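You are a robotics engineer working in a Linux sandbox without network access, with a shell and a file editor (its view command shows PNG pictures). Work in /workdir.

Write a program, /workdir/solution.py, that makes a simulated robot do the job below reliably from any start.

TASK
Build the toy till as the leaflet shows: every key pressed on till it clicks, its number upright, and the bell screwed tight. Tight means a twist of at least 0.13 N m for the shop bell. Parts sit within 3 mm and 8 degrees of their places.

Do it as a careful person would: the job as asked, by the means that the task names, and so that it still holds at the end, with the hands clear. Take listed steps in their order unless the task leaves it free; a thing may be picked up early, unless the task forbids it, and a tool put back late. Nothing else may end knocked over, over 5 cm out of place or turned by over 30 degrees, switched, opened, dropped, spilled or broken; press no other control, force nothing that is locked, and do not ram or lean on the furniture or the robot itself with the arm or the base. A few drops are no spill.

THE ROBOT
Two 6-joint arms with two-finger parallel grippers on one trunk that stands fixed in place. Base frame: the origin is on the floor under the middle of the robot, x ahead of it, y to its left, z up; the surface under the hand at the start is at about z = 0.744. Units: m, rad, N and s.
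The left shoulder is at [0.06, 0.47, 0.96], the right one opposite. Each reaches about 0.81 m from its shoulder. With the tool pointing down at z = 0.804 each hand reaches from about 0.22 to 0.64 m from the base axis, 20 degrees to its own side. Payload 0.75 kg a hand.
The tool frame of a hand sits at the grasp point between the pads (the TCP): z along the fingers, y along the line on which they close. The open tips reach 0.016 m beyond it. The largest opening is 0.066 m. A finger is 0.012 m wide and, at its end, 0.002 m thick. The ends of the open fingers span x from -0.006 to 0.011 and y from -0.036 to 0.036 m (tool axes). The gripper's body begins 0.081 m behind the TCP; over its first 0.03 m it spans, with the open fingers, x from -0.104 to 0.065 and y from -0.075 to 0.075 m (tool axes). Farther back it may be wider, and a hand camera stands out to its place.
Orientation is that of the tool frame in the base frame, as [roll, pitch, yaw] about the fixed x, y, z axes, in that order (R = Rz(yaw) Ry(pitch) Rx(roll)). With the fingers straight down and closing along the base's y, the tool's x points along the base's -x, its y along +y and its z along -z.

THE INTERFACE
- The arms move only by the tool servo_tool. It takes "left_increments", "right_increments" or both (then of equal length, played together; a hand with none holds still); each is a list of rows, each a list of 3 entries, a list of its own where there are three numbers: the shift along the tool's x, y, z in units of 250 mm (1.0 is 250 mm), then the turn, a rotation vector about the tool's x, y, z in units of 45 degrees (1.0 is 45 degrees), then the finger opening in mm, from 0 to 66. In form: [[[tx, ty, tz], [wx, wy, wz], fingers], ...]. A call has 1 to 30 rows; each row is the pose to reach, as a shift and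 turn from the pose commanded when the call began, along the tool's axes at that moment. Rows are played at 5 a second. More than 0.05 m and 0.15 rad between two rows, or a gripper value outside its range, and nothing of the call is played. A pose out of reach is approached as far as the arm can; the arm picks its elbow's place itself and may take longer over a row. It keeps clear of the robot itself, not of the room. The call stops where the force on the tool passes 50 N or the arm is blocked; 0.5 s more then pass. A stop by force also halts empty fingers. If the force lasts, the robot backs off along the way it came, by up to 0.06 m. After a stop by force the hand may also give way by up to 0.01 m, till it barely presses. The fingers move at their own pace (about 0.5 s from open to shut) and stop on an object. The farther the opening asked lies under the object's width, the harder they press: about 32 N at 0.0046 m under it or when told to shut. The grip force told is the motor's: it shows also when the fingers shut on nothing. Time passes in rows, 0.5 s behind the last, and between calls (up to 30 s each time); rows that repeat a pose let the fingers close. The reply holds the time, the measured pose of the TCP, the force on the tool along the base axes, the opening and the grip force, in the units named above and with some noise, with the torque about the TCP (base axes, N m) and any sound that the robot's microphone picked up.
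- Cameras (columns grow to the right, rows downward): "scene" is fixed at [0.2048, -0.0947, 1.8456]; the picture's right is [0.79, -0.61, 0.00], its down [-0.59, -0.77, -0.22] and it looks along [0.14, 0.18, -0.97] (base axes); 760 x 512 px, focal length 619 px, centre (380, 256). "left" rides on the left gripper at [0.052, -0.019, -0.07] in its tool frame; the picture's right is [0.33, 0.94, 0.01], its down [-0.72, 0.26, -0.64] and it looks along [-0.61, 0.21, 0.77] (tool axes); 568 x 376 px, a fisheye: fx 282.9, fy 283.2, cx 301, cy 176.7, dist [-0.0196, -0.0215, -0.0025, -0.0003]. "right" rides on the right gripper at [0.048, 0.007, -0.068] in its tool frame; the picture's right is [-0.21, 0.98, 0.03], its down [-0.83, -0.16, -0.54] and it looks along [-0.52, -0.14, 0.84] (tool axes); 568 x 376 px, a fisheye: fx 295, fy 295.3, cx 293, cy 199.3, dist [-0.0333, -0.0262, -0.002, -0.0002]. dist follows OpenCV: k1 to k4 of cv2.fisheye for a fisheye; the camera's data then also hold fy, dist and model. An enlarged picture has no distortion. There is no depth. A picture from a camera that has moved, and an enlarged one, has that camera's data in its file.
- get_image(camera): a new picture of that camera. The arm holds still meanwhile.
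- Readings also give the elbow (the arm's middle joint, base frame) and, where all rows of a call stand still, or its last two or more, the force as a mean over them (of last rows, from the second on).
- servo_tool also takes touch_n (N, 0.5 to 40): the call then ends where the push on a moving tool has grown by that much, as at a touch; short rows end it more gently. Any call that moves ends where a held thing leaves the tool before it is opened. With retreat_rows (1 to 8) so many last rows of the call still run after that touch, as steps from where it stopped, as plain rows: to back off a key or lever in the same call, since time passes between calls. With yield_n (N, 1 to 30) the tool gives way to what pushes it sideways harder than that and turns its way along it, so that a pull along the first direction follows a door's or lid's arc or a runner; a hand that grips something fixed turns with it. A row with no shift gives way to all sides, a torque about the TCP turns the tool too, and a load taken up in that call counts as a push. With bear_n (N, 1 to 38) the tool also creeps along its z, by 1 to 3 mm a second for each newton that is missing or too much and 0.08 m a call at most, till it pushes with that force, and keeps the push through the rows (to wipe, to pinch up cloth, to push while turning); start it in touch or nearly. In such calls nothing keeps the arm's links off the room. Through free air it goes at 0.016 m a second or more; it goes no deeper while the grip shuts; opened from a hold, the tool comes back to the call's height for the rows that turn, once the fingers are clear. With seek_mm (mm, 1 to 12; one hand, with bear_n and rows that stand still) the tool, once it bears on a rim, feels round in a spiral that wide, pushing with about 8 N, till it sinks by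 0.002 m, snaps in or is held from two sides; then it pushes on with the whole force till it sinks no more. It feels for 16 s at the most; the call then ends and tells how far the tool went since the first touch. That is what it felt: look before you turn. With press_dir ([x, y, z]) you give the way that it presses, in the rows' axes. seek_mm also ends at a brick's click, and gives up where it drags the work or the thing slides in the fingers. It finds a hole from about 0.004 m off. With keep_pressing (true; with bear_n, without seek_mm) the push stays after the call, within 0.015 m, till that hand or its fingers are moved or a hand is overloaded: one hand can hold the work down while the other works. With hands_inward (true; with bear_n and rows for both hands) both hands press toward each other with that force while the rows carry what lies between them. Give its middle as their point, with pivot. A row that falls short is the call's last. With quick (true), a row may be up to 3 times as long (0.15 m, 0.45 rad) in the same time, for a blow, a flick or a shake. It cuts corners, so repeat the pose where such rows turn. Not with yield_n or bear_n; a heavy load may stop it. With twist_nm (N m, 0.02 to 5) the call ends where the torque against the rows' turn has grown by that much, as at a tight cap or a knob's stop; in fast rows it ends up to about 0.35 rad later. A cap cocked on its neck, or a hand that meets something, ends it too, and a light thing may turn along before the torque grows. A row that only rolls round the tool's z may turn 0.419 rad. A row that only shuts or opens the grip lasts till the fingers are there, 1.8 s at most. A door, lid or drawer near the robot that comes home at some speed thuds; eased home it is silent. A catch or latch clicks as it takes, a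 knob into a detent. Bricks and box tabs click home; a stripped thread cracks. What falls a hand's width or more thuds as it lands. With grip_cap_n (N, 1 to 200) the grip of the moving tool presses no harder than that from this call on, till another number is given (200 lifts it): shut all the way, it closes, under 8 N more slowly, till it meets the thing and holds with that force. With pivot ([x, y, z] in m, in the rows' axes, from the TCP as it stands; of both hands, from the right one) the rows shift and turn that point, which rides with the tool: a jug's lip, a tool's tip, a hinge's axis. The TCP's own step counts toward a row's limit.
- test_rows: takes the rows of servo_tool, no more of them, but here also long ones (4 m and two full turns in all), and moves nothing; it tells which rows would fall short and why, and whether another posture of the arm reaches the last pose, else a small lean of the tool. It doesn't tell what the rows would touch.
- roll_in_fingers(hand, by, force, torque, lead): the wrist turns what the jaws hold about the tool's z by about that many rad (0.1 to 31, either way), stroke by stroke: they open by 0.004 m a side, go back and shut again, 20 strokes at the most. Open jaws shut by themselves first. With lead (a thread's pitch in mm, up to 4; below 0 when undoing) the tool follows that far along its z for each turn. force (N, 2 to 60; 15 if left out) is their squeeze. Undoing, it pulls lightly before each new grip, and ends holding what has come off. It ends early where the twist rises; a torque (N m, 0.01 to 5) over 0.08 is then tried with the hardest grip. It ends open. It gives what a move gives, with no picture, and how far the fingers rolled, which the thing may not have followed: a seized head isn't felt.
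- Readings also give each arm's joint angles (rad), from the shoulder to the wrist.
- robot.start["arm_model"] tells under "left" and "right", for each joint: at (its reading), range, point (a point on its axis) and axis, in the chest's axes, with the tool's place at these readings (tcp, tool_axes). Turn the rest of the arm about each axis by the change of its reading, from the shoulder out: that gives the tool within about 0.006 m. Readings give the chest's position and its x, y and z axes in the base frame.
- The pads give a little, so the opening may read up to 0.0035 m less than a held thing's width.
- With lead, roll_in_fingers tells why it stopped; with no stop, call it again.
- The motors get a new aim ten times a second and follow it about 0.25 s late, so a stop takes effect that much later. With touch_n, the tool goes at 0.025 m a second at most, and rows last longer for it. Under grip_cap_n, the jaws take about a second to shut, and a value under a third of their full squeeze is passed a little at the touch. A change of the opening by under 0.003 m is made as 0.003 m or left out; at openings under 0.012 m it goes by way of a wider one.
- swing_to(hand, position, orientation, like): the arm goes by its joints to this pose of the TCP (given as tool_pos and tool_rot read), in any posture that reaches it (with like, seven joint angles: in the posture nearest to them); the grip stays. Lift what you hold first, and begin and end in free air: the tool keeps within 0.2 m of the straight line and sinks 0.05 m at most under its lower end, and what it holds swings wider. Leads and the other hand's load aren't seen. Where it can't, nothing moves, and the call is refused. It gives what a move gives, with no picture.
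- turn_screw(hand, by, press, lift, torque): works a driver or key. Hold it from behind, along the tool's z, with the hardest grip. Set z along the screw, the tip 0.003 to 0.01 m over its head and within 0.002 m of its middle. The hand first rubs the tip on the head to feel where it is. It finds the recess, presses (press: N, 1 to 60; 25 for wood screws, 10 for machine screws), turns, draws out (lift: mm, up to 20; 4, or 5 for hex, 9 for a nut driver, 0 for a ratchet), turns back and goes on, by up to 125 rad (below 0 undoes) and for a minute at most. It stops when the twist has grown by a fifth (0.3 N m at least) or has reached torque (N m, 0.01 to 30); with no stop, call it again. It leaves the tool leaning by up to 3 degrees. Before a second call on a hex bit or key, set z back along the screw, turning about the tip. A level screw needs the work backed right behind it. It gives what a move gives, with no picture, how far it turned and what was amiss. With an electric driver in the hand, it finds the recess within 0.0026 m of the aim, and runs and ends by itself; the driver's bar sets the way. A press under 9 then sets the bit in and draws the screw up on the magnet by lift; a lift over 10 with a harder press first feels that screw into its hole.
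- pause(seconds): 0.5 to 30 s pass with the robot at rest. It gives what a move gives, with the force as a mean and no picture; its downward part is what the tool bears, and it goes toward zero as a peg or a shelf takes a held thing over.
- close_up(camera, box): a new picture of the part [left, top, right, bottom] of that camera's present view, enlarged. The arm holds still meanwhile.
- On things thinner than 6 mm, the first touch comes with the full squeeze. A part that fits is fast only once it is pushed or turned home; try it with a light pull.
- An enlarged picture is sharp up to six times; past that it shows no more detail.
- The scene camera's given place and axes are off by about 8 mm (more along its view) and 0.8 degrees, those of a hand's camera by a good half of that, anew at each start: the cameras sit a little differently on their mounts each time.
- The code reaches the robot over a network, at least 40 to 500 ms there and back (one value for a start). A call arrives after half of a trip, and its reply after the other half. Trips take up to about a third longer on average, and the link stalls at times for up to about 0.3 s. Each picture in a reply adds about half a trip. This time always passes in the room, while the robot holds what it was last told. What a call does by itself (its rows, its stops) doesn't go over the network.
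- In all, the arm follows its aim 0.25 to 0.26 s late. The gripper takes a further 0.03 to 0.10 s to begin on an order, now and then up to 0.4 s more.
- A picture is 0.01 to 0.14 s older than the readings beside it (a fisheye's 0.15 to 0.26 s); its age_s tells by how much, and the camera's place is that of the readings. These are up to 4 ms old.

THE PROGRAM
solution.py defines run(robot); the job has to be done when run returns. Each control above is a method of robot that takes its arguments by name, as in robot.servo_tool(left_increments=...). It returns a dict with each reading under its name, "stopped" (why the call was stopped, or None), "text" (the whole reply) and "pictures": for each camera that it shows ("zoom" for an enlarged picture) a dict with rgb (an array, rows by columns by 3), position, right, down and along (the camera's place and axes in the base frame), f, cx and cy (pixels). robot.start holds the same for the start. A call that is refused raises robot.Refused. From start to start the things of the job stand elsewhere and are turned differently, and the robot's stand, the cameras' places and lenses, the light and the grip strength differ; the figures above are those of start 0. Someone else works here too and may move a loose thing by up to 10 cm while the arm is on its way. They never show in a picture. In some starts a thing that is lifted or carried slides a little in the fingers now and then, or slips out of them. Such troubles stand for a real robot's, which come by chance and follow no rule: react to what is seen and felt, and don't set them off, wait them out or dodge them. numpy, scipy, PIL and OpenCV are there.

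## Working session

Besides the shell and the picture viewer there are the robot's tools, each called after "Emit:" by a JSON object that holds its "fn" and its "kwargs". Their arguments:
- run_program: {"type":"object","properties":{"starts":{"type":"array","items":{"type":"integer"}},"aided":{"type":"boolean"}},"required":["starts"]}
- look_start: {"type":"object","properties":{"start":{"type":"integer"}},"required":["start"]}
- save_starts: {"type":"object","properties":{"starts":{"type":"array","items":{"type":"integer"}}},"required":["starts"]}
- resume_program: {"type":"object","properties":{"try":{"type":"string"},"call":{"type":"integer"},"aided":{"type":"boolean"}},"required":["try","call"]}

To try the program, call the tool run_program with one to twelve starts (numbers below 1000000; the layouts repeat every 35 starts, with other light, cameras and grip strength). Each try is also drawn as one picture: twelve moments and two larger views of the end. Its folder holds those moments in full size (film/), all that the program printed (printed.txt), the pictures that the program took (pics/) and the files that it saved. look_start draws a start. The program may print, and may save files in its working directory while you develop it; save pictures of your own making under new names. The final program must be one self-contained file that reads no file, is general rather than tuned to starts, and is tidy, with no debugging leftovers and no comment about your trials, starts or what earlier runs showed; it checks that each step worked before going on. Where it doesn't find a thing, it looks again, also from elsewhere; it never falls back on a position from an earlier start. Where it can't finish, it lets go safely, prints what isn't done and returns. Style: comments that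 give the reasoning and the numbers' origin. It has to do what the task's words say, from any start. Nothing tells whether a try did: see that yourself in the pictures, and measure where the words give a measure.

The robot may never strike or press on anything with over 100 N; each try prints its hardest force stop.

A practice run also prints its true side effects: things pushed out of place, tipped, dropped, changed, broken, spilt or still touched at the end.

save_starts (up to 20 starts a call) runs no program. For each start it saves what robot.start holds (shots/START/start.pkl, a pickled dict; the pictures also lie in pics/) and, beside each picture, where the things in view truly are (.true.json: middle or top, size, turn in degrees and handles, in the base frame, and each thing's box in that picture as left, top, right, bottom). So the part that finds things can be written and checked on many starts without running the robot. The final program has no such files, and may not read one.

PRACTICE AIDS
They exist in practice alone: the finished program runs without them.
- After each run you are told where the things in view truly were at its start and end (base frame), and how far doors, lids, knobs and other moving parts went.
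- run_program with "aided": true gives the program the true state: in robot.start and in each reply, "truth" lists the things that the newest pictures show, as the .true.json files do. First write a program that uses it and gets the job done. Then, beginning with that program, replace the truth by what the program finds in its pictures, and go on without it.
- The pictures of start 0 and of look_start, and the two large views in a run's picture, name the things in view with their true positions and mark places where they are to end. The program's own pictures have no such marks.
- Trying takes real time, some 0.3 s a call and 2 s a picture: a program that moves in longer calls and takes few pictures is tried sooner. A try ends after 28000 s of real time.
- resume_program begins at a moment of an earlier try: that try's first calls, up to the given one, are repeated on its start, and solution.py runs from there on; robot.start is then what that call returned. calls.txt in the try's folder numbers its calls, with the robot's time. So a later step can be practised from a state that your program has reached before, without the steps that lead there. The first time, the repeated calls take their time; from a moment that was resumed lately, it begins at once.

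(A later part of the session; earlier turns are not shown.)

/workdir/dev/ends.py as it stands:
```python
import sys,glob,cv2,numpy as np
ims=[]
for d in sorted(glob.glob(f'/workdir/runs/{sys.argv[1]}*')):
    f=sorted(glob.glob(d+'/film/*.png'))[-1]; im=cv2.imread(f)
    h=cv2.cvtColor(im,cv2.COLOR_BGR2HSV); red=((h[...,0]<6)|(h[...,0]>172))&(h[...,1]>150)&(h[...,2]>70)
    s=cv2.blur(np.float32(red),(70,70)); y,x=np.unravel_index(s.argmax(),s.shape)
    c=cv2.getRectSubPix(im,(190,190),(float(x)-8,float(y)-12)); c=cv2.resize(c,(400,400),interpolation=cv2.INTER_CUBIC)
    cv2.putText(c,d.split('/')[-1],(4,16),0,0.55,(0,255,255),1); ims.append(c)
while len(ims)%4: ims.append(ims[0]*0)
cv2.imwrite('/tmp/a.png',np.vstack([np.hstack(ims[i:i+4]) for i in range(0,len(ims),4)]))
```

View /tmp/a.png

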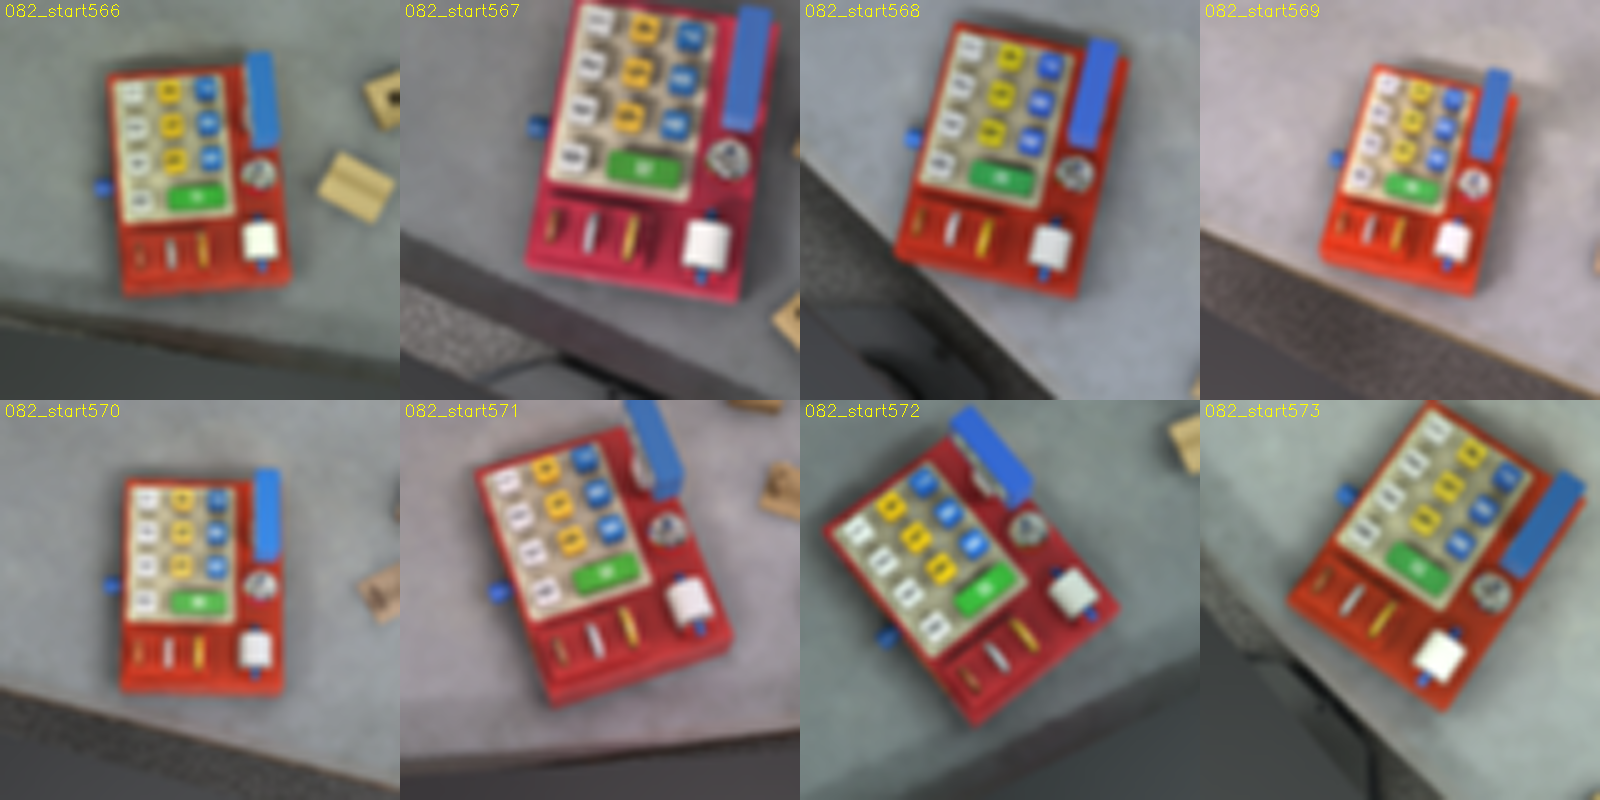

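Emit:
{"fn": "run_program", "kwargs": {"starts": [574,575,576,577,578,579,580,581]}}

```text
start 574: the program ran to its end; ended at 1689 s after 965 calls; force stops 0; side effects: none; picture: runs/083_start574/film.png
truly, at the start (base frame, m): till body middle [0.554, -0.013, 0.779], turned -83.0 degrees; cash insert middle [0.523, 0.238, 0.757], turned 171.0 degrees; display post middle [0.457, -0.386, 0.773], turned -26.0 degrees; price display middle [0.327, -0.317, 0.76], turned -118.0 degrees; paper roll middle [0.391, -0.076, 0.756], turned -48.0 degrees; gold play coin middle [0.387, -0.221, 0.761], turned 90.0 degrees; silver play coin middle [0.392, -0.314, 0.759], turned 93.0 degrees; brown play coin middle [0.39, -0.268, 0.757], turned 93.0 degrees; number five key middle [0.248, 0.411, 0.748], turned -16.0 degrees; number seven key middle [0.352, 0.032, 0.748], turned -22.0 degrees; number two key middle [0.366, 0.339, 0.748], turned -4.0 degrees; number nine key middle [0.29, 0.232, 0.748], turned -76.0 degrees; number one key middle [0.421, 0.028, 0.748], turned -35.0 degrees; number zero key middle [0.536, 0.124, 0.748], turned 61.0 degrees; number eight key middle [0.268, 0.112, 0.748], turned -140.0 degrees; number three key middle [0.459, 0.447, 0.748], turned 145.0 degrees
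truly, at the end (base frame, m): till body middle [0.374, -0.021, 0.779], turned -166.0 degrees; cash insert middle [0.366, 0.012, 0.763], turned -166.0 degrees; display post middle [0.433, -0.068, 0.823], turned 14.0 degrees; price display middle [0.433, -0.068, 0.863], turned -166.0 degrees; paper roll middle [0.311, -0.09, 0.809], turned -166.0 degrees; gold play coin middle [0.295, -0.037, 0.807], turned -167.0 degrees; silver play coin middle [0.29, -0.008, 0.804], turned -166.0 degrees; brown play coin middle [0.281, 0.021, 0.802], turned -166.0 degrees; number five key middle [0.414, 0.011, 0.797], turned -166.0 degrees; number seven key middle [0.457, -0.015, 0.797], turned -166.0 degrees; number two key middle [0.406, 0.045, 0.797], turned -167.0 degrees; number nine key middle [0.388, -0.032, 0.797], turned -166.0 degrees; number one key middle [0.44, 0.054, 0.797], turned -166.0 degrees; number zero key middle [0.335, 0.028, 0.797], turned -166.0 degrees; number eight key middle [0.423, -0.024, 0.797], turned -166.0 degrees; number three key middle [0.371, 0.037, 0.797], turned -166.0 degrees
the till is not seen where it was
bell: tightened with 0.20 N m
The till is built.

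start 575: the program ran to its end; ended at 1365 s after 937 calls; force stops 0; side effects: none; picture: runs/083_start575/film.png
truly, at the start (base frame, m): till body middle [0.538, -0.064, 0.77], turned -112.0 degrees; cash insert middle [0.595, 0.354, 0.749], turned -6.0 degrees; display post middle [0.685, 0.13, 0.764], turned -42.0 degrees; price display middle [0.746, -0.362, 0.752], turned -41.0 degrees; paper roll middle [0.437, -0.243, 0.748], turned 163.0 degrees; gold play coin middle [0.438, -0.431, 0.753], turned 78.0 degrees; silver play coin middle [0.456, -0.345, 0.751], turned 78.0 degrees; brown play coin middle [0.447, -0.389, 0.749], turned 78.0 degrees; number five key middle [0.324, 0.007, 0.741], turned -133.0 degrees; number seven key middle [0.406, 0.366, 0.741], turned -31.0 degrees; number two key middle [0.435, 0.241, 0.741], turned -71.0 degrees; number nine key middle [0.401, 0.212, 0.741], turned 80.0 degrees; number one key middle [0.425, 0.02, 0.741], turned 128.0 degrees; number zero key middle [0.586, 0.125, 0.741], turned 141.0 degrees; number eight key middle [0.39, 0.054, 0.741], turned 18.0 degrees; number three key middle [0.655, 0.207, 0.741], turned -116.0 degrees
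truly, at the end (base frame, m): till body middle [0.389, -0.009, 0.77], turned -150.0 degrees; cash insert middle [0.373, 0.019, 0.755], turned -150.0 degrees; display post middle [0.456, -0.036, 0.812], turned -60.0 degrees; price display middle [0.456, -0.036, 0.85], turned -150.0 degrees; paper roll middle [0.35, -0.088, 0.799], turned -150.0 degrees; gold play coin middle [0.321, -0.044, 0.796], turned 29.0 degrees; silver play coin middle [0.308, -0.019, 0.795], turned 30.0 degrees; brown play coin middle [0.294, 0.005, 0.793], turned 30.0 degrees; number five key middle [0.418, 0.031, 0.788], turned -150.0 degrees; number seven key middle [0.464, 0.018, 0.788], turned -150.0 degrees; number two key middle [0.401, 0.06, 0.788], turned -150.0 degrees; number nine key middle [0.405, -0.015, 0.788], turned -150.0 degrees; number one key middle [0.43, 0.077, 0.788], turned -150.0 degrees; number zero key middle [0.341, 0.026, 0.788], turned -150.0 degrees; number eight key middle [0.434, 0.001, 0.788], turned -150.0 degrees; number three key middle [0.372, 0.043, 0.788], turned -151.0 degrees
bell: tightened with 0.20 N m
The till is built.

start 576: the program ran to its end; ended at 1688 s after 1093 calls; force stops 0; side effects: none; picture: runs/083_start576/film.png
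truly, at the start (base frame, m): till body middle [0.496, -0.05, 0.771], turned -95.0 degrees; cash insert middle [0.471, 0.229, 0.749], turned -94.0 degrees; display post middle [0.269, -0.45, 0.765], turned -110.0 degrees; price display middle [0.433, -0.345, 0.752], turned 0.0 degrees; paper roll middle [0.32, -0.225, 0.748], turned 179.0 degrees; gold play coin middle [0.331, -0.453, 0.753], turned 109.0 degrees; silver play coin middle [0.295, -0.363, 0.751], turned -68.0 degrees; brown play coin middle [0.313, -0.409, 0.749], turned 112.0 degrees; number five key middle [0.336, 0.152, 0.739], turned -160.0 degrees; number seven key middle [0.278, 0.209, 0.739], turned 12.0 degrees; number two key middle [0.282, 0.123, 0.739], turned -161.0 degrees; number nine key middle [0.564, 0.18, 0.739], turned -86.0 degrees; number one key middle [0.308, 0.267, 0.739], turned 155.0 degrees; number zero key middle [0.317, -0.15, 0.739], turned 115.0 degrees; number eight key middle [0.531, 0.334, 0.739], turned 25.0 degrees; number three key middle [0.436, 0.385, 0.739], turned 38.0 degrees
truly, at the end (base frame, m): till body middle [0.381, -0.003, 0.771], turned -166.0 degrees; cash insert middle [0.373, 0.032, 0.755], turned -166.0 degrees; display post middle [0.443, -0.052, 0.818], turned -166.0 degrees; price display middle [0.443, -0.052, 0.859], turned -166.0 degrees; paper roll middle [0.317, -0.074, 0.803], turned -166.0 degrees; gold play coin middle [0.298, -0.02, 0.8], turned 13.0 degrees; silver play coin middle [0.292, 0.011, 0.798], turned 14.0 degrees; brown play coin middle [0.285, 0.041, 0.796], turned 14.0 degrees; number five key middle [0.423, 0.03, 0.791], turned -166.0 degrees; number seven key middle [0.468, 0.003, 0.791], turned -166.0 degrees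; number two key middle [0.414, 0.066, 0.791], turned -167.0 degrees; number nine key middle [0.396, -0.014, 0.791], turned -166.0 degrees; number one key middle [0.45, 0.075, 0.791], turned -166.0 degrees; number zero key middle [0.34, 0.048, 0.791], turned -166.0 degrees; number eight key middle [0.432, -0.006, 0.791], turned -167.0 degrees; number three key middle [0.378, 0.057, 0.791], turned -166.0 degrees
bell: tightened with 0.22 N m
The till is built.

start 577: the program ran to its end; ended at 1607 s after 963 calls; force stops 0; side effects: none; picture: runs/083_start577/film.png
truly, at the start (base frame, m): till body middle [0.509, -0.105, 0.782], turned -90.0 degrees; cash insert middle [0.51, 0.212, 0.759], turned -103.0 degrees; display post middle [0.552, -0.364, 0.775], turned 120.0 degrees; price display middle [0.551, -0.488, 0.762], turned -84.0 degrees; paper roll middle [0.431, -0.417, 0.758], turned -95.0 degrees; gold play coin middle [0.304, -0.44, 0.763], turned 70.0 degrees; silver play coin middle [0.337, -0.348, 0.761], turned 70.0 degrees; brown play coin middle [0.32, -0.395, 0.759], turned 70.0 degrees; number five key middle [0.588, 0.059, 0.749], turned 92.0 degrees; number seven key middle [0.345, 0.292, 0.749], turned 43.0 degrees; number two key middle [0.341, -0.015, 0.749], turned -57.0 degrees; number nine key middle [0.634, 0.147, 0.749], turned 99.0 degrees; number one key middle [0.337, 0.251, 0.749], turned -22.0 degrees; number zero key middle [0.401, 0.109, 0.749], turned -24.0 degrees; number eight key middle [0.333, 0.16, 0.749], turned -103.0 degrees; number three key middle [0.434, 0.066, 0.749], turned -173.0 degrees
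truly, at the end (base frame, m): till body middle [0.367, -0.017, 0.782], turned -166.0 degrees; cash insert middle [0.359, 0.019, 0.765], turned -166.0 degrees; display post middle [0.43, -0.066, 0.828], turned 104.0 degrees; price display middle [0.43, -0.066, 0.87], turned -166.0 degrees; paper roll middle [0.302, -0.089, 0.814], turned 14.0 degrees; gold play coin middle [0.287, -0.033, 0.811], turned -167.0 degrees; silver play coin middle [0.279, -0.002, 0.809], turned -166.0 degrees; brown play coin middle [0.27, 0.027, 0.807], turned -166.0 degrees; number five key middle [0.41, 0.017, 0.801], turned -166.0 degrees; number seven key middle [0.455, -0.01, 0.801], turned -166.0 degrees; number two key middle [0.401, 0.053, 0.801], turned -166.0 degrees; number nine key middle [0.383, -0.028, 0.801], turned -166.0 degrees; number one key middle [0.437, 0.062, 0.801], turned -166.0 degrees; number zero key middle [0.326, 0.035, 0.801], turned -166.0 degrees; number eight key middle [0.419, -0.019, 0.801], turned -166.0 degrees; number three key middle [0.365, 0.044, 0.801], turned -166.0 degrees
bell: tightened with 0.20 N m
The till is built.

start 578: the program ran to its end; ended at 2061 s after 1258 calls; force stops 0; side effects: none; picture: runs/083_start578/film.png
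truly, at the start (base frame, m): till body middle [0.509, -0.029, 0.777], turned -88.0 degrees; cash insert middle [0.438, 0.267, 0.755], turned -94.0 degrees; display post middle [0.427, -0.484, 0.771], turned 149.0 degrees; price display middle [0.693, -0.403, 0.758], turned 133.0 degrees; paper roll middle [0.349, -0.129, 0.754], turned 6.0 degrees; gold play coin middle [0.393, -0.344, 0.759], turned 87.0 degrees; silver play coin middle [0.398, -0.249, 0.757], turned 87.0 degrees; brown play coin middle [0.395, -0.298, 0.755], turned 87.0 degrees; number five key middle [0.673, 0.171, 0.745], turned 48.0 degrees; number seven key middle [0.353, 0.115, 0.745], turned -155.0 degrees; number two key middle [0.264, 0.257, 0.745], turned 157.0 degrees; number nine key middle [0.266, 0.099, 0.745], turned -179.0 degrees; number one key middle [0.233, 0.315, 0.745], turned -167.0 degrees; number zero key middle [0.412, -0.179, 0.745], turned -52.0 degrees; number eight key middle [0.343, -0.043, 0.745], turned 58.0 degrees; number three key middle [0.32, 0.049, 0.745], turned -18.0 degrees
truly, at the end (base frame, m): till body middle [0.375, -0.043, 0.777], turned -165.0 degrees; cash insert middle [0.367, -0.009, 0.761], turned -165.0 degrees; display post middle [0.437, -0.089, 0.823], turned -165.0 degrees; price display middle [0.438, -0.089, 0.863], turned -165.0 degrees; paper roll middle [0.315, -0.113, 0.808], turned 16.0 degrees; gold play coin middle [0.297, -0.059, 0.805], turned -165.0 degrees; silver play coin middle [0.289, -0.031, 0.803], turned -166.0 degrees; brown play coin middle [0.28, -0.002, 0.801], turned -165.0 degrees; number five key middle [0.416, -0.009, 0.796], turned -165.0 degrees; number seven key middle [0.461, -0.035, 0.796], turned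 -165.0 degrees; number two key middle [0.407, 0.026, 0.796], turned -165.0 degrees; number nine key middle [0.391, -0.053, 0.796], turned -165.0 degrees; number one key middle [0.442, 0.036, 0.796], turned -165.0 degrees; number zero key middle [0.335, 0.007, 0.796], turned -165.0 degrees; number eight key middle [0.426, -0.044, 0.796], turned -165.0 degrees; number three key middle [0.372, 0.017, 0.796], turned -165.0 degrees
the till could not be carried to its site
the till could not be carried to its site
the left arm was stopped: stopped in row 6 (left hand): the held thing left the tool; the commanded pose is now the measured one
bell: tightened with 0.20 N m
The till is built.

start 579: the program ran to its end; ended at 1795 s after 1014 calls; force stops 0; side effects: none; picture: runs/083_start579/film.png
truly, at the start (base frame, m): till body middle [0.565, 0.047, 0.775], turned -82.0 degrees; cash insert middle [0.512, 0.314, 0.754], turned 142.0 degrees; display post middle [0.516, -0.35, 0.769], turned 84.0 degrees; price display middle [0.693, -0.311, 0.757], turned -30.0 degrees; paper roll middle [0.613, -0.141, 0.753], turned -162.0 degrees; gold play coin middle [0.478, -0.429, 0.758], turned 108.0 degrees; silver play coin middle [0.451, -0.346, 0.756], turned 108.0 degrees; brown play coin middle [0.465, -0.389, 0.754], turned 108.0 degrees; number five key middle [0.425, 0.042, 0.745], turned -62.0 degrees; number seven key middle [0.308, 0.121, 0.745], turned 14.0 degrees; number two key middle [0.44, 0.15, 0.745], turned -18.0 degrees; number nine key middle [0.256, 0.341, 0.745], turned -43.0 degrees; number one key middle [0.399, -0.061, 0.745], turned 107.0 degrees; number zero key middle [0.366, 0.389, 0.745], turned -75.0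 degrees; number eight key middle [0.464, 0.203, 0.745], turned -137.0 degrees; number three key middle [0.397, 0.344, 0.745], turned -160.0 degrees
truly, at the end (base frame, m): till body middle [0.414, -0.015, 0.775], turned -152.0 degrees; cash insert middle [0.399, 0.013, 0.76], turned -152.0 degrees; display post middle [0.479, -0.044, 0.816], turned 118.0 degrees; price display middle [0.478, -0.044, 0.853], turned -152.0 degrees; paper roll middle [0.373, -0.091, 0.803], turned -152.0 degrees; gold play coin middle [0.346, -0.047, 0.8], turned -152.0 degrees; silver play coin middle [0.334, -0.023, 0.799], turned -152.0 degrees; brown play coin middle [0.32, 0.002, 0.797], turned -152.0 degrees; number five key middle [0.444, 0.023, 0.792], turned -152.0 degrees; number seven key middle [0.489, 0.009, 0.792], turned -153.0 degrees; number two key middle [0.428, 0.053, 0.792], turned -152.0 degrees; number nine key middle [0.43, -0.022, 0.792], turned -152.0 degrees; number one key middle [0.457, 0.068, 0.792], turned -152.0 degrees; number zero key middle [0.367, 0.021, 0.792], turned -152.0 degrees; number eight key middle [0.459, -0.006, 0.792], turned -152.0 degrees; number three key middle [0.398, 0.037, 0.792], turned -152.0 degrees
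bell: tightened with 0.23 N m
The till is built.

start 580: the program ran to its end; ended at 1526 s after 1105 calls; force stops 0; side effects: none; picture: runs/083_start580/film.png
truly, at the start (base frame, m): till body middle [0.5, -0.171, 0.789], turned -93.0 degrees; cash insert middle [0.615, 0.228, 0.766], turned 81.0 degrees; display post middle [0.261, -0.382, 0.783], turned -166.0 degrees; price display middle [0.47, -0.559, 0.769], turned -67.0 degrees; paper roll middle [0.238, -0.153, 0.764], turned -118.0 degrees; gold play coin middle [0.326, -0.386, 0.77], turned 72.0 degrees; silver play coin middle [0.294, -0.482, 0.768], turned 72.0 degrees; brown play coin middle [0.31, -0.435, 0.765], turned 72.0 degrees; number five key middle [0.367, -0.079, 0.755], turned 140.0 degrees; number seven key middle [0.319, -0.032, 0.755], turned -46.0 degrees; number two key middle [0.437, 0.241, 0.755], turned 73.0 degrees; number nine key middle [0.281, 0.03, 0.755], turned 108.0 degrees; number one key middle [0.518, 0.007, 0.755], turned -25.0 degrees; number zero key middle [0.334, -0.217, 0.755], turned 23.0 degrees; number eight key middle [0.56, 0.038, 0.755], turned -138.0 degrees; number three key middle [0.424, 0.023, 0.755], turned -17.0 degrees
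truly, at the end (base frame, m): till body middle [0.351, -0.022, 0.789], turned -180.0 degrees; cash insert middle [0.352, 0.016, 0.772], turned -180.0 degrees; display post middle [0.403, -0.086, 0.837], turned -179.0 degrees; price display middle [0.403, -0.086, 0.88], turned -180.0 degrees; paper roll middle [0.268, -0.078, 0.822], turned 1.0 degrees; gold play coin middle [0.266, -0.018, 0.819], turned 180.0 degrees; silver play coin middle [0.266, 0.014, 0.817], turned 180.0 degrees; brown play coin middle [0.264, 0.046, 0.815], turned 180.0 degrees; number five key middle [0.402, 0.002, 0.809], turned -180.0 degrees; number seven key middle [0.441, -0.036, 0.809], turned 180.0 degrees; number two key middle [0.402, 0.04, 0.809], turned -180.0 degrees; number nine key middle [0.364, -0.037, 0.809], turned -180.0 degrees; number one key middle [0.441, 0.041, 0.809], turned -180.0 degrees; number zero key middle [0.323, 0.04, 0.809], turned -180.0 degrees; number eight key middle [0.402, -0.037, 0.809], turned -180.0 degrees; number three key middle [0.363, 0.04, 0.809], turned -180.0 degrees
the fingers shut to 0.0 mm on the key 8
bell: tightened with 0.27 N m
The till is built.

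start 581: the program ran to its end; ended at 2008 s after 1006 calls; force stops 0; side effects: none; picture: runs/083_start581/film.png
truly, at the start (base frame, m): till body middle [0.57, 0.018, 0.773], turned 84.0 degrees; cash insert middle [0.591, 0.424, 0.749], turned 112.0 degrees; display post middle [0.414, -0.369, 0.767], turned 59.0 degrees; price display middle [0.589, -0.311, 0.753], turned 151.0 degrees; paper roll middle [0.345, 0.065, 0.748], turned 79.0 degrees; gold play coin middle [0.395, -0.158, 0.754], turned 99.0 degrees; silver play coin middle [0.412, -0.258, 0.751], turned 99.0 degrees; brown play coin middle [0.404, -0.209, 0.749], turned 99.0 degrees; number five key middle [0.327, 0.228, 0.739], turned 92.0 degrees; number seven key middle [0.439, 0.218, 0.739], turned -109.0 degrees; number two key middle [0.647, 0.184, 0.739], turned -35.0 degrees; number nine key middle [0.33, 0.134, 0.739], turned 104.0 degrees; number one key middle [0.403, 0.054, 0.739], turned 20.0 degrees; number zero key middle [0.415, 0.348, 0.739], turned 91.0 degrees; number eight key middle [0.673, 0.28, 0.739], turned -144.0 degrees; number three key middle [0.477, 0.201, 0.739], turned 154.0 degrees
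truly, at the end (base frame, m): till body middle [0.57, 0.018, 0.773], turned 84.0 degrees; cash insert middle [0.591, 0.424, 0.749], turned 112.0 degrees; display post middle [0.414, -0.369, 0.767], turned 59.0 degrees; price display middle [0.589, -0.311, 0.753], turned 151.0 degrees; paper roll middle [0.345, 0.065, 0.748], turned 79.0 degrees; gold play coin middle [0.395, -0.158, 0.754], turned 99.0 degrees; silver play coin middle [0.412, -0.258, 0.751], turned 99.0 degrees; brown play coin middle [0.404, -0.209, 0.749], turned 99.0 degrees; number five key middle [0.327, 0.228, 0.739], turned 92.0 degrees; number seven key middle [0.439, 0.218, 0.739], turned -109.0 degrees; number two key middle [0.647, 0.184, 0.739], turned -35.0 degrees; number nine key middle [0.33, 0.134, 0.739], turned 104.0 degrees; number one key middle [0.403, 0.054, 0.739], turned 20.0 degrees; number zero key middle [0.415, 0.348, 0.739], turned 91.0 degrees; number eight key middle [0.673, 0.28, 0.739], turned -144.0 degrees; number three key middle [0.477, 0.201, 0.739], turned 154.0 degrees
the brown coin is not to be found
the brown coin is not to be found
the brown coin is not to be found
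the brown coin is not to be found
the brown coin is not to be found
Stopped: the brown coin is not to be found. Not done: drawer, bell, key 7, key 8, key 9, key 4, key 5, key 6, key 1, key 2, key 3, key 0, key total, brown coin, silver coin, gold coin, roll, post, display
```

```bash
cd /workdir && python3 dev/ends.py 083_ && cp /tmp/a.png /tmp/b.png; cat src/f_find.py
```

```text
# ---------------------------------------------------------------- finding things

def on_level(pic, pixels, z):
    """Where the pixels' rays meet the level z."""
    rays = pic.rays(np.asarray(pixels, float)) @ pic.pose[:3, :3].T
    return pic.pose[:3, 3] + rays * (z - pic.pose[2, 3]) / np.minimum(rays[..., 2:], -0.05)


def blobs(mask, least):
    """Outlines of the mask's patches of at least so many pixels, largest first."""
    found = cv2.findContours(mask.astype(np.uint8), cv2.RETR_EXTERNAL, cv2.CHAIN_APPROX_SIMPLE)[0]
    return sorted((c[:, 0] for c in found if cv2.contourArea(c) >= least), key=cv2.contourArea, reverse=True)


def find_till(pic, table, solids=TILL):
    """Looks for the till anywhere in a picture: tries each large red patch, turned each of four ways.

    It is tried at several levels: a camera that is 6 degrees off, and a till a tenth larger or smaller, each shift it by 3 to 4 cm.
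    """
    best, patches = Fit(None), blobs(pic.log[..., 0] - pic.log[..., 1] > 0.65, 1500)[:2]
    for level, patch in itertools.product(table + 0.035 * np.array([0, 1, -1, 2, -2]), patches):
        middle, sides, angle = cv2.minAreaRect(on_level(pic, patch, level + 0.04)[:, :2].astype(np.float32))
        if best.share > 0.8 or not 0.1 < min(sides) < 0.3:
            continue
        for quarter in range(4):
            T = inv(pic.pose) @ pose([*middle, level], Rz((angle + 90 * quarter) * DEG))
            for reach, slack in ((0.04, 3 * MM), (0.015, MM), (0.004, 0.4 * MM)):
                fit = fit_shape(pic, solids, T, belief([0.03] * 3 + [0.07, 0.07, 0.2]), reach, pic.fingers, slack)
                T = fit.T
            best = max(best, fit, key=lambda f: f.share)
    return best


SURE = 0.75                                          # a sighting that scores this needs no second one
LIKELY = 0.6                                         # one that scores this is the part, though its marks may be out of sight
GREY, RED, BLUE, GREEN, YELLOW, TAN = range(6)
# What each colour may look like: in some light, brass and copper can't be told from wood.
TINTS = {"grey": [GREY], "chrome": [GREY], "blue": [BLUE], "green": [GREEN], "yellow": [YELLOW],
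         "wood": [YELLOW, TAN], "brown": [YELLOW, TAN]}


def tints_of(pic, logs):
    """Sorts log colours into tints. The picture's grey things, which are mostly table, set the white balance."""
    tint = (pic.log - pic.log[..., 1:2])[::8, ::8].reshape(-1, 3)
    greys = tint[(norm(tint) < 0.2) & (pic.log[::8, ::8, 1].ravel() > 4.3)]
    r, g, b = np.moveaxis(logs - (np.median(greys, 0) if len(greys) > 200 else 0), -1, 0)
    return np.select([(r - g > 0.72) & (g - b < 0.3), (b - r > 0.35) & (b - g > 0.12), (g - r > 0.25) & (g > b),
                      (g - b > 0.55) & (g - b > 1.8 * (r - g)), (r - g > 0.32) | (r - b > 0.25)], [RED, BLUE, GREEN, YELLOW, TAN], GREY)


class Overview:
    """A wide picture, shrunk to about 1.2 mm a pixel and sorted into bare table and patches of colour."""

    def __init__(self, pic, table):
        self.pic, self.table = pic, table
        distance = apply(inv(pic.pose), on_level(pic, pic.size / 2, table))[2]
        self.step = max(1, round(1.2 * MM * pic.f / distance))
        self.per_m = pic.f / distance / self.step
        log = pic.blurred(0.7 * self.step)[::self.step, ::self.step]
        self.tints = tints_of(pic, log)
        ground = on_level(pic, np.indices(log.shape[:2])[::-1].transpose(1, 2, 0) * self.step, table)
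        light = log.mean(2)
        slope = np.hypot(*np.gradient(light))
        self.hidden = self.covered(pic.fingers, 3)
        # The table is the smooth grey that hangs together over a hand's breadth at least. The leaflet's
        # paper is lighter by 0.2 or more, and the robot's own plate darker by 0.6.
        smooth = (self.tints == GREY) & (slope < 0.02) & ~self.hidden
        count, labels = cv2.connectedComponents(cv2.erode(smooth.astype(np.uint8), np.ones((3, 3))), connectivity=4)
        areas = np.bincount(labels.ravel(), minlength=count)
        shades = np.bincount(labels.ravel(), light.ravel(), count) / np.maximum(areas, 1)
        central = smooth & (np.abs(ground[..., 0] - 0.45) < 0.19) & (np.abs(ground[..., 1]) < 0.55)
        usual = np.median(light[central if central.sum() > 200 else ~self.hidden])
        wide = (areas > (0.05 * self.per_m) ** 2) & (shades < usual + 0.15) & (shades > usual - 0.5) & (np.arange(count) > 0)
        self.bare = cv2.dilate(wide[labels].astype(np.uint8), np.ones((3, 3))) > 0
        self.plain = self.bare | smooth & (light < usual)          # that, and the table in deep shade
        # White parts are grey too, but their tops are lighter than what lies round them.
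        self.light = light - cv2.medianBlur(np.uint8(np.clip(100 * (light - 3.1), 0, 255)), 61) / 100 > 3.1 + 0.12
        self.stuff = ((self.tints == TAN) | (self.tints == GREY) & (light > usual + 0.1)) & ~self.bare & ~self.hidden

    def shows(self, mask, points):
        """Which of the room's points fall on the mask."""
        px = self.pic.pixels(apply(inv(self.pic.pose), points))
        index = np.clip(np.rint(px / self.step), 0, np.array(mask.shape[::-1]) - 1).astype(int)
        return mask[index[:, 1], index[:, 0]] & self.pic.inside(px)

    def covered(self, bodies, margin):
        """The pixels that bodies in the camera's frame cover."""
        mask = np.zeros(self.tints.shape, np.uint8)
        for solids, T in bodies:
            for solid in solids:
                px = np.clip(self.pic.pixels(apply(T, solid.points)) / self.step, -3e4, 3e4)
                cv2.fillConvexPoly(mask, cv2.convexHull(px.round().astype(np.int32)), 1)
        return cv2.dilate(mask, np.ones((2 * margin + 1,) * 2)) > 0

    def patches(self, colour, known):
        """The patches of a colour that lie on the table and that no known body explains: (pixel, length in m)."""
        explained = self.covered(known, 2)
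        mask = np.isin(self.tints, TINTS[colour]) & ~self.bare & ~self.hidden & ~explained
        if colour == "grey":
            mask = cv2.morphologyEx(np.uint8(mask & self.light), cv2.MORPH_CLOSE, np.ones((5, 5)))
        width = 2
        if colour == "chrome":                       # a mirror has any tint and lightness: all that is sure is its size
            mask, width = ~self.bare & ~self.hidden & ~explained & (self.tints != TAN), round(0.024 * self.per_m)
            mask = cv2.morphologyEx(np.uint8(mask), cv2.MORPH_CLOSE, np.ones((7, 7)))
        mask = cv2.morphologyEx(np.uint8(mask), cv2.MORPH_OPEN, cv2.getStructuringElement(cv2.MORPH_ELLIPSE, (width, width)))
        for blob in blobs(mask, (5 * MM * self.per_m) ** 2):
            middle, sides, _ = cv2.minAreaRect(blob)
            around = middle + circle(max(sides) / 2 + 0.025 * self.per_m, 0)[None, :, :2]
            pixel = np.array(middle) * self.step
            point = on_level(self.pic, pixel, self.table + 0.015)
            if sample(np.float32(self.plain | explained), around).mean() > 0.2 and in_reach(point):
                yield pixel, max(sides) * self.step * apply(inv(self.pic.pose), point)[2] / self.pic.f

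    def unexplained(self, known):
        """Pixels, 2 cm apart, on anything at all that has table beside it and that no known body explains."""
        pitch = round(0.02 * self.per_m)
        other = cv2.blur(np.float32(~self.plain & ~self.hidden & ~self.covered(known, 3)), (pitch, pitch)) > 0.3
        beside = cv2.blur(np.float32(self.plain), (3 * pitch, 3 * pitch)) > 0.15
        pixels = np.argwhere((other & beside)[::pitch, ::pitch])[:, ::-1] * pitch * self.step
        return [pixel for pixel in pixels if in_reach(on_level(self.pic, pixel, self.table + 0.015))]


def in_reach(point):
    """Within 0.81 m of a shoulder, and ahead of the robot's own plate."""
    return point[0] > 0.15 and np.hypot(point[0] - 0.06, abs(point[1]) - 0.47) < 0.81


def settle(pic, solids, T, others, reach, leaning=False):
    """Fits a shape that is at rest near pose T. Gives its pose and the share of its outline found.

    The cameras' tilt is good to 0.01 rad, and their height is better known than a small outline tells it;
    only a shape that may be leaning on something is given more freedom.
    """
    radius = max(norm(solid.points[:, :2]).max() for solid in solids)
    height, tilt = (3 * MM, 0.12) if leaning else (0.015 * radius, 0.01)
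    for slack in (0.8 * MM if reach > 2 * MM else 0.3 * MM, 0.3 * MM):
        spread = max(reach, 3 * MM)
        prior = belief([spread, spread, height, tilt, tilt, min(spread / radius, 0.2)], T)
        fit = fit_shape(pic, solids, inv(pic.pose) @ T, prior, reach, others, slack)
        T, reach = pic.pose @ fit.T, 1.5 * MM
    return T, fit.share


def settle_lying(pic, part, T, others, reach, leaning=False):
    """settle, for a part that, unless it is leaning, can only have slid and turned on what it lies on."""
    F, share = settle(pic, part.shape_at(T), T, others, reach, leaning)
    R = Rz(yaw_of(F @ inv(T))) @ T[:3, :3]
    middle = on_level(pic, pic.pixels(apply(inv(pic.pose) @ F, part.middle)), apply(T, part.middle)[2])
    return F if leaning else pose(middle - R @ part.middle, R), share


def locate(pic, part, pixel, reach, level, rests, others, leaning, count=3):
    """The best fit of a part that lies on a level, in any of these ways, about this pixel; so many of the guesses are fitted.

    The guesses are 15 degrees apart. A fit draws a part's ends in from 5 mm off, so a long part gets a second set between them.
    """
    back = inv(pic.pose)

    def guesses(first_yaw):
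        for rest, period in rests:
            for yaw in np.arange(first_yaw, period - 1e-3, 15 * DEG):
                T = pose([0, 0, level], Rz(yaw)) @ rest
                middle = apply(T, part.middle)
                T = shifted(T, on_level(pic, pixel, middle[2]) - middle)
                per_m = pic.f / (back @ T)[2, 3]
                points, normals, owners = outline(pic, (part.solids, back @ T), others, max(3, part.radius * per_m / 10))
                if len(points) >= 12:
                    looks = np.array([LOOKS[part.solids[k].look] for k in owners])
                    shift, _, score = best_shift(pic, pic.pixels(apply(back @ T, points)), normals, looks,
                                                 max(reach, min(0.6 * part.radius, 0.03)) * per_m)
                    yield score, shifted(T, on_level(pic, pixel + shift, middle[2]) - on_level(pic, pixel, middle[2]))

    fits = [settle_lying(pic, part, T, others, 0.15 * part.radius, leaning)
            for first_yaw in [0] + [7.5 * DEG] * int(part.radius > 0.04) for _, T in sorted(guesses(first_yaw), key=lambda g: -g[0])[:count]]
    return max(fits, key=lambda f: f[1], default=(None, 0))


def seen_on(pic, T, points, normal, others):
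    """Log colours of points on a face of the body at T, and which of them the camera sees."""
    seen = apply(inv(pic.pose) @ T, points)
    facing = unit(pic.pose[:3, 3] - apply(T, points)) @ (T[:3, :3] @ normal) > 0.17
    clear = first_hits(seen / seen[:, 2:], others)[0] > seen[:, 2] - MM
    return sample(pic.log, pic.pixels(seen)[None])[0], facing & clear & pic.inside(pic.pixels(seen), 2)


def sign_match(pic, part, T, others):
    """How well the key's top at pose T shows its sign (1 is perfect, below 0 another sign); None where it can't be seen."""
    grid = (np.indices((42, 42))[::-1].reshape(2, -1).T - 20.5) / 2
    logs, visible = seen_on(pic, T, np.c_[grid, np.full(len(grid), 7.5)] * MM * part.scale, Z, others)
    if visible[np.abs(grid).max(1) < 8].mean() < 0.9:
        return None
    # Signs are light on blue and green, else dark. What is wider than the socket (21 px are 10.5 mm) is a shadow, and is divided out.
    sense = 1 if part.colour in ("blue", "green") else -1
    ink = sense * np.exp(sense * cv2.morphologyEx(sense * logs[:, 0].reshape(42, 42), cv2.MORPH_TOPHAT, np.ones((21, 21))))
    if ink[6:-6, 6:-6].std() < 0.08 * abs(ink.mean()):
        return 0.0

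    def match(name, quarters=0):
        return cv2.matchTemplate(cv2.GaussianBlur(np.rot90(ink, quarters), (0, 0), 0.7), SIGNS[name], cv2.TM_CCOEFF_NORMED).max()

    rivals = [match(name, k) for row in KEY_ROWS if part.name in row for name in row for k in range(4)]
    if match("socket") > max(rivals, default=1):
        return 0.0
    return match(part.name) if match(part.name) >= max(rivals, default=0) else -max(rivals, default=0)


def screen_match(pic, part, T, others):
    """How well the display at pose T shows a screen in front, none behind, and a hole below, none on top."""
    def face(points, normal):
        logs, visible = seen_on(pic, T, np.array(points) * MM * part.scale, normal, others)
        return logs[visible] if visible.mean() > 0.4 else None

    tests = []
    for side in (-1, 1):
        logs = face([(x, 12 * side, z) for z in (-6, 1, 8) for x in range(-28, 29, 4)], side * Y)
        if logs is not None:
            tests.append((np.median(logs[:, 2] - logs[:, 0]) < 0.25) == (side < 0))
        middle, beside = (face([(x, y, 20 * side) for x in (-d, d) for y in (-3, 3)], side * Z) for d in (3, 18))
        if middle is not None and beside is not None:
            tests.append((middle.mean() < beside.mean() - 0.2) == (side < 0))
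    return 0.0 if not all(tests) else 1.0 if len(tests) == 2 else None


def knob_match(pic, part, T, others):
    """Whether the drawer at pose T shows its blue knob in front, and none behind; None where neither end can be seen."""
    ends = apply(inv(pic.pose) @ T, np.array([(0, -70, 25), (0, 70, 25)]) * MM * part.scale)
    visible = first_hits(ends / ends[:, 2:], [(part.solids[:1], inv(pic.pose) @ T)] + others)[0] > ends[:, 2]
    visible &= pic.inside(pic.pixels(ends), 2)
    blue = tints_of(pic, sample(pic.blurred(3), pic.pixels(ends)[None])[0]) == BLUE
    return float(np.all((blue == [True, False])[visible])) if visible.any() else None


def inside_of(pic, part, T, others):
    """The visible pixels of a grid over the inner part of a body's picture, and their share of that grid."""
    body = inv(pic.pose) @ T
    solids = part.solids[:2 if part.name == "bell" else 1]
    px = pic.pixels(apply(body, np.vstack([solid.points for solid in solids])))
    grid = px.min(0) + np.ptp(px, axis=0) * np.indices((24, 24)).reshape(2, -1).T / 23
    grid = grid[first_hits(pic.rays(grid), [(solids, body)])[1] >= 0]
    grid = grid.mean(0) + 0.85 * (grid - grid.mean(0))
    which = first_hits(pic.rays(grid), [(solids, body)] + others)[1]
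    visible = (which < len(solids)) & pic.inside(grid, 2)
    return grid[None, visible], visible.mean()


def speckled(pic, pixels):
    """Whether there is no smooth place among the pixels. On the floor's speckles, any outline finds edges."""
    grain = cv2.blur(np.abs(pic.blurred(1.5) - pic.blurred(3))[..., 1], (11, 11))
    return np.percentile(sample(grain, pixels), 15) > 0.006


def judge(pic, part, T, share, others, expected=False):
    """Is the thing whose outline fits at T this part? Gives a score (0: no; up to 0.65: which way round isn't seen) and its pose."""
    pixels, in_view = inside_of(pic, part, T, others) if share > 0.6 else (None, 0)
    if in_view < 0.45:
        return 0.0, T
    logs = sample(pic.log, pixels)[0]
    coloured = np.isin(tints_of(pic, logs), TINTS[part.colour]).mean()
    mottle = np.ptp(np.percentile(logs[:, 1], [4, 96]))
    note("judge", part.name, T, share, in_view, coloured, mottle)
    # Chrome mirrors the lamps and the dark robot; the post and the roll are plain. Glare and shade can
    # spoil both signs, so where the part is expected, a good outline is enough.
    alike = coloured > 0.4 and {"bell": mottle > 0.6, "post": mottle < 0.85, "roll": mottle < 0.85}.get(part.name, True)
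    if not (alike or expected and share > 0.8):
        return 0.0, T
    # Without marks, it takes nearly all of the outline to be sure. Before a known thing of the same colour, little of it counts.
    counted, whole = (len(outline(pic, (part.solids, inv(pic.pose) @ T), bodies, 4)[0]) for bodies in (others, []))
    by_outline = min(in_view, 1.15 * counted / max(whole, 1)) * share ** 3
    by_outline *= share > 0.75 or expected and part.colour != "chrome"           # a bell that lies quite otherwise still fits to that share
    by_outline *= not (part.colour in ("grey", "brown") and speckled(pic, pixels))
    if len(part.lookalikes) == 1:
        return by_outline, T
    # Of the turns with the same outline, take one whose marks are seen, else one that has them out of sight;
    # of equals, the first, which is T itself.
    marks = {"drawer": knob_match, "display": screen_match}.get(part.name, sign_match)
    matches = [marks(pic, part, T @ S, others) for S in part.lookalikes]
    best = int(np.argmax([(0.7 if match is None else match) - 1e-3 * k for k, match in enumerate(matches)]))
    if matches[best] is None:
        return 0.65 * by_outline * (min(match or 0 for match in matches) > -0.75), T @ part.lookalikes[best]
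    return share * min(1, in_view + 0.25) * matches[best] * (matches[best] > 0.7), T @ part.lookalikes[best]


def identify(pic, point, length, level, candidates, others, fallen, leaning):
    """Which of the candidate parts lies about this point? Gives judge's verdict and the part."""
    pixel, fits, verdicts = pic.pixels(apply(inv(pic.pose), point)), {}, []
    for part in candidates:
        if part.radius not in fits:                  # keys of one colour share a fit
            count = None if part.colour == "chrome" else 3           # a mirror is so full of edges that no guess can be ruled out
            fits[part.radius] = locate(pic, part, pixel, abs(length / 2 - part.radius), level,
                                       part.rests if fallen else part.rests[:1], others, leaning, count)
        score, T = judge(pic, part, *fits[part.radius], others)
        verdicts.append((score * (fallen or score > 0 and T[2, 2] > 0.9), T, part))
    return max(verdicts, key=lambda v: v[0])


def coins_in_rack(pic, parts, T, others):
    """The coins seen in the slots of the rack at pose T, as (coin, score, pose). The slots are 47.5 mm apart.

    Against the rack's own wood, in whatever light, silver is bluer, and copper is redder than brass is. An empty slot is only darker.
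    """
    def place(name, x):
        return T @ pose(np.array([x, 0, SLOTS[name][1] / 2 + 4]) * MM * rack.scale)

    rack, steps = parts["rack"], {}
    wood, visible = seen_on(pic, T, np.array([(x, y, 13) for x in (-70, -24, 24, 70) for y in (-15, 15)]) * MM * rack.scale, Z, others)
    others = others + [(rack.solids, inv(pic.pose) @ T)]
    for x in (-47.5, 0, 47.5):
        pixels, in_view = inside_of(pic, parts["brown"], place("brown", x), others)
        if in_view > 0.6 and visible.sum() > 3:
            steps[x] = np.median(sample(pic.log, pixels)[0], 0) - np.median(wood[visible], 0)
    names, redness = {}, {}
    for x, (r, g, b) in steps.items():
        red = r - g - 0.15 * (g - b)
        if b - r > 0.18:
            names[x] = "silver"
        elif r - b > 0.12 and (red > 0.16 or r + 2 * (r - b) > -0.2):
            redness[x] = red
    names.update({x: "brown" if red > (np.mean([*redness.values()]) if len(redness) == 2 else 0.14) else "gold" for x, red in redness.items()})
    for x, name in names.items():
        fit = fit_shape(pic, parts[name].solids, inv(pic.pose) @ place(name, x),
                        belief([2 * MM, 0.7 * MM, 0.5 * MM, 0.05, 0.001, 0.02]), 2 * MM, others, 0.3 * MM)
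        note("coin", name, steps[x], fit.share)
        if fit.share > 0.6:
            yield parts[name], fit.share, pic.pose @ fit.T
```

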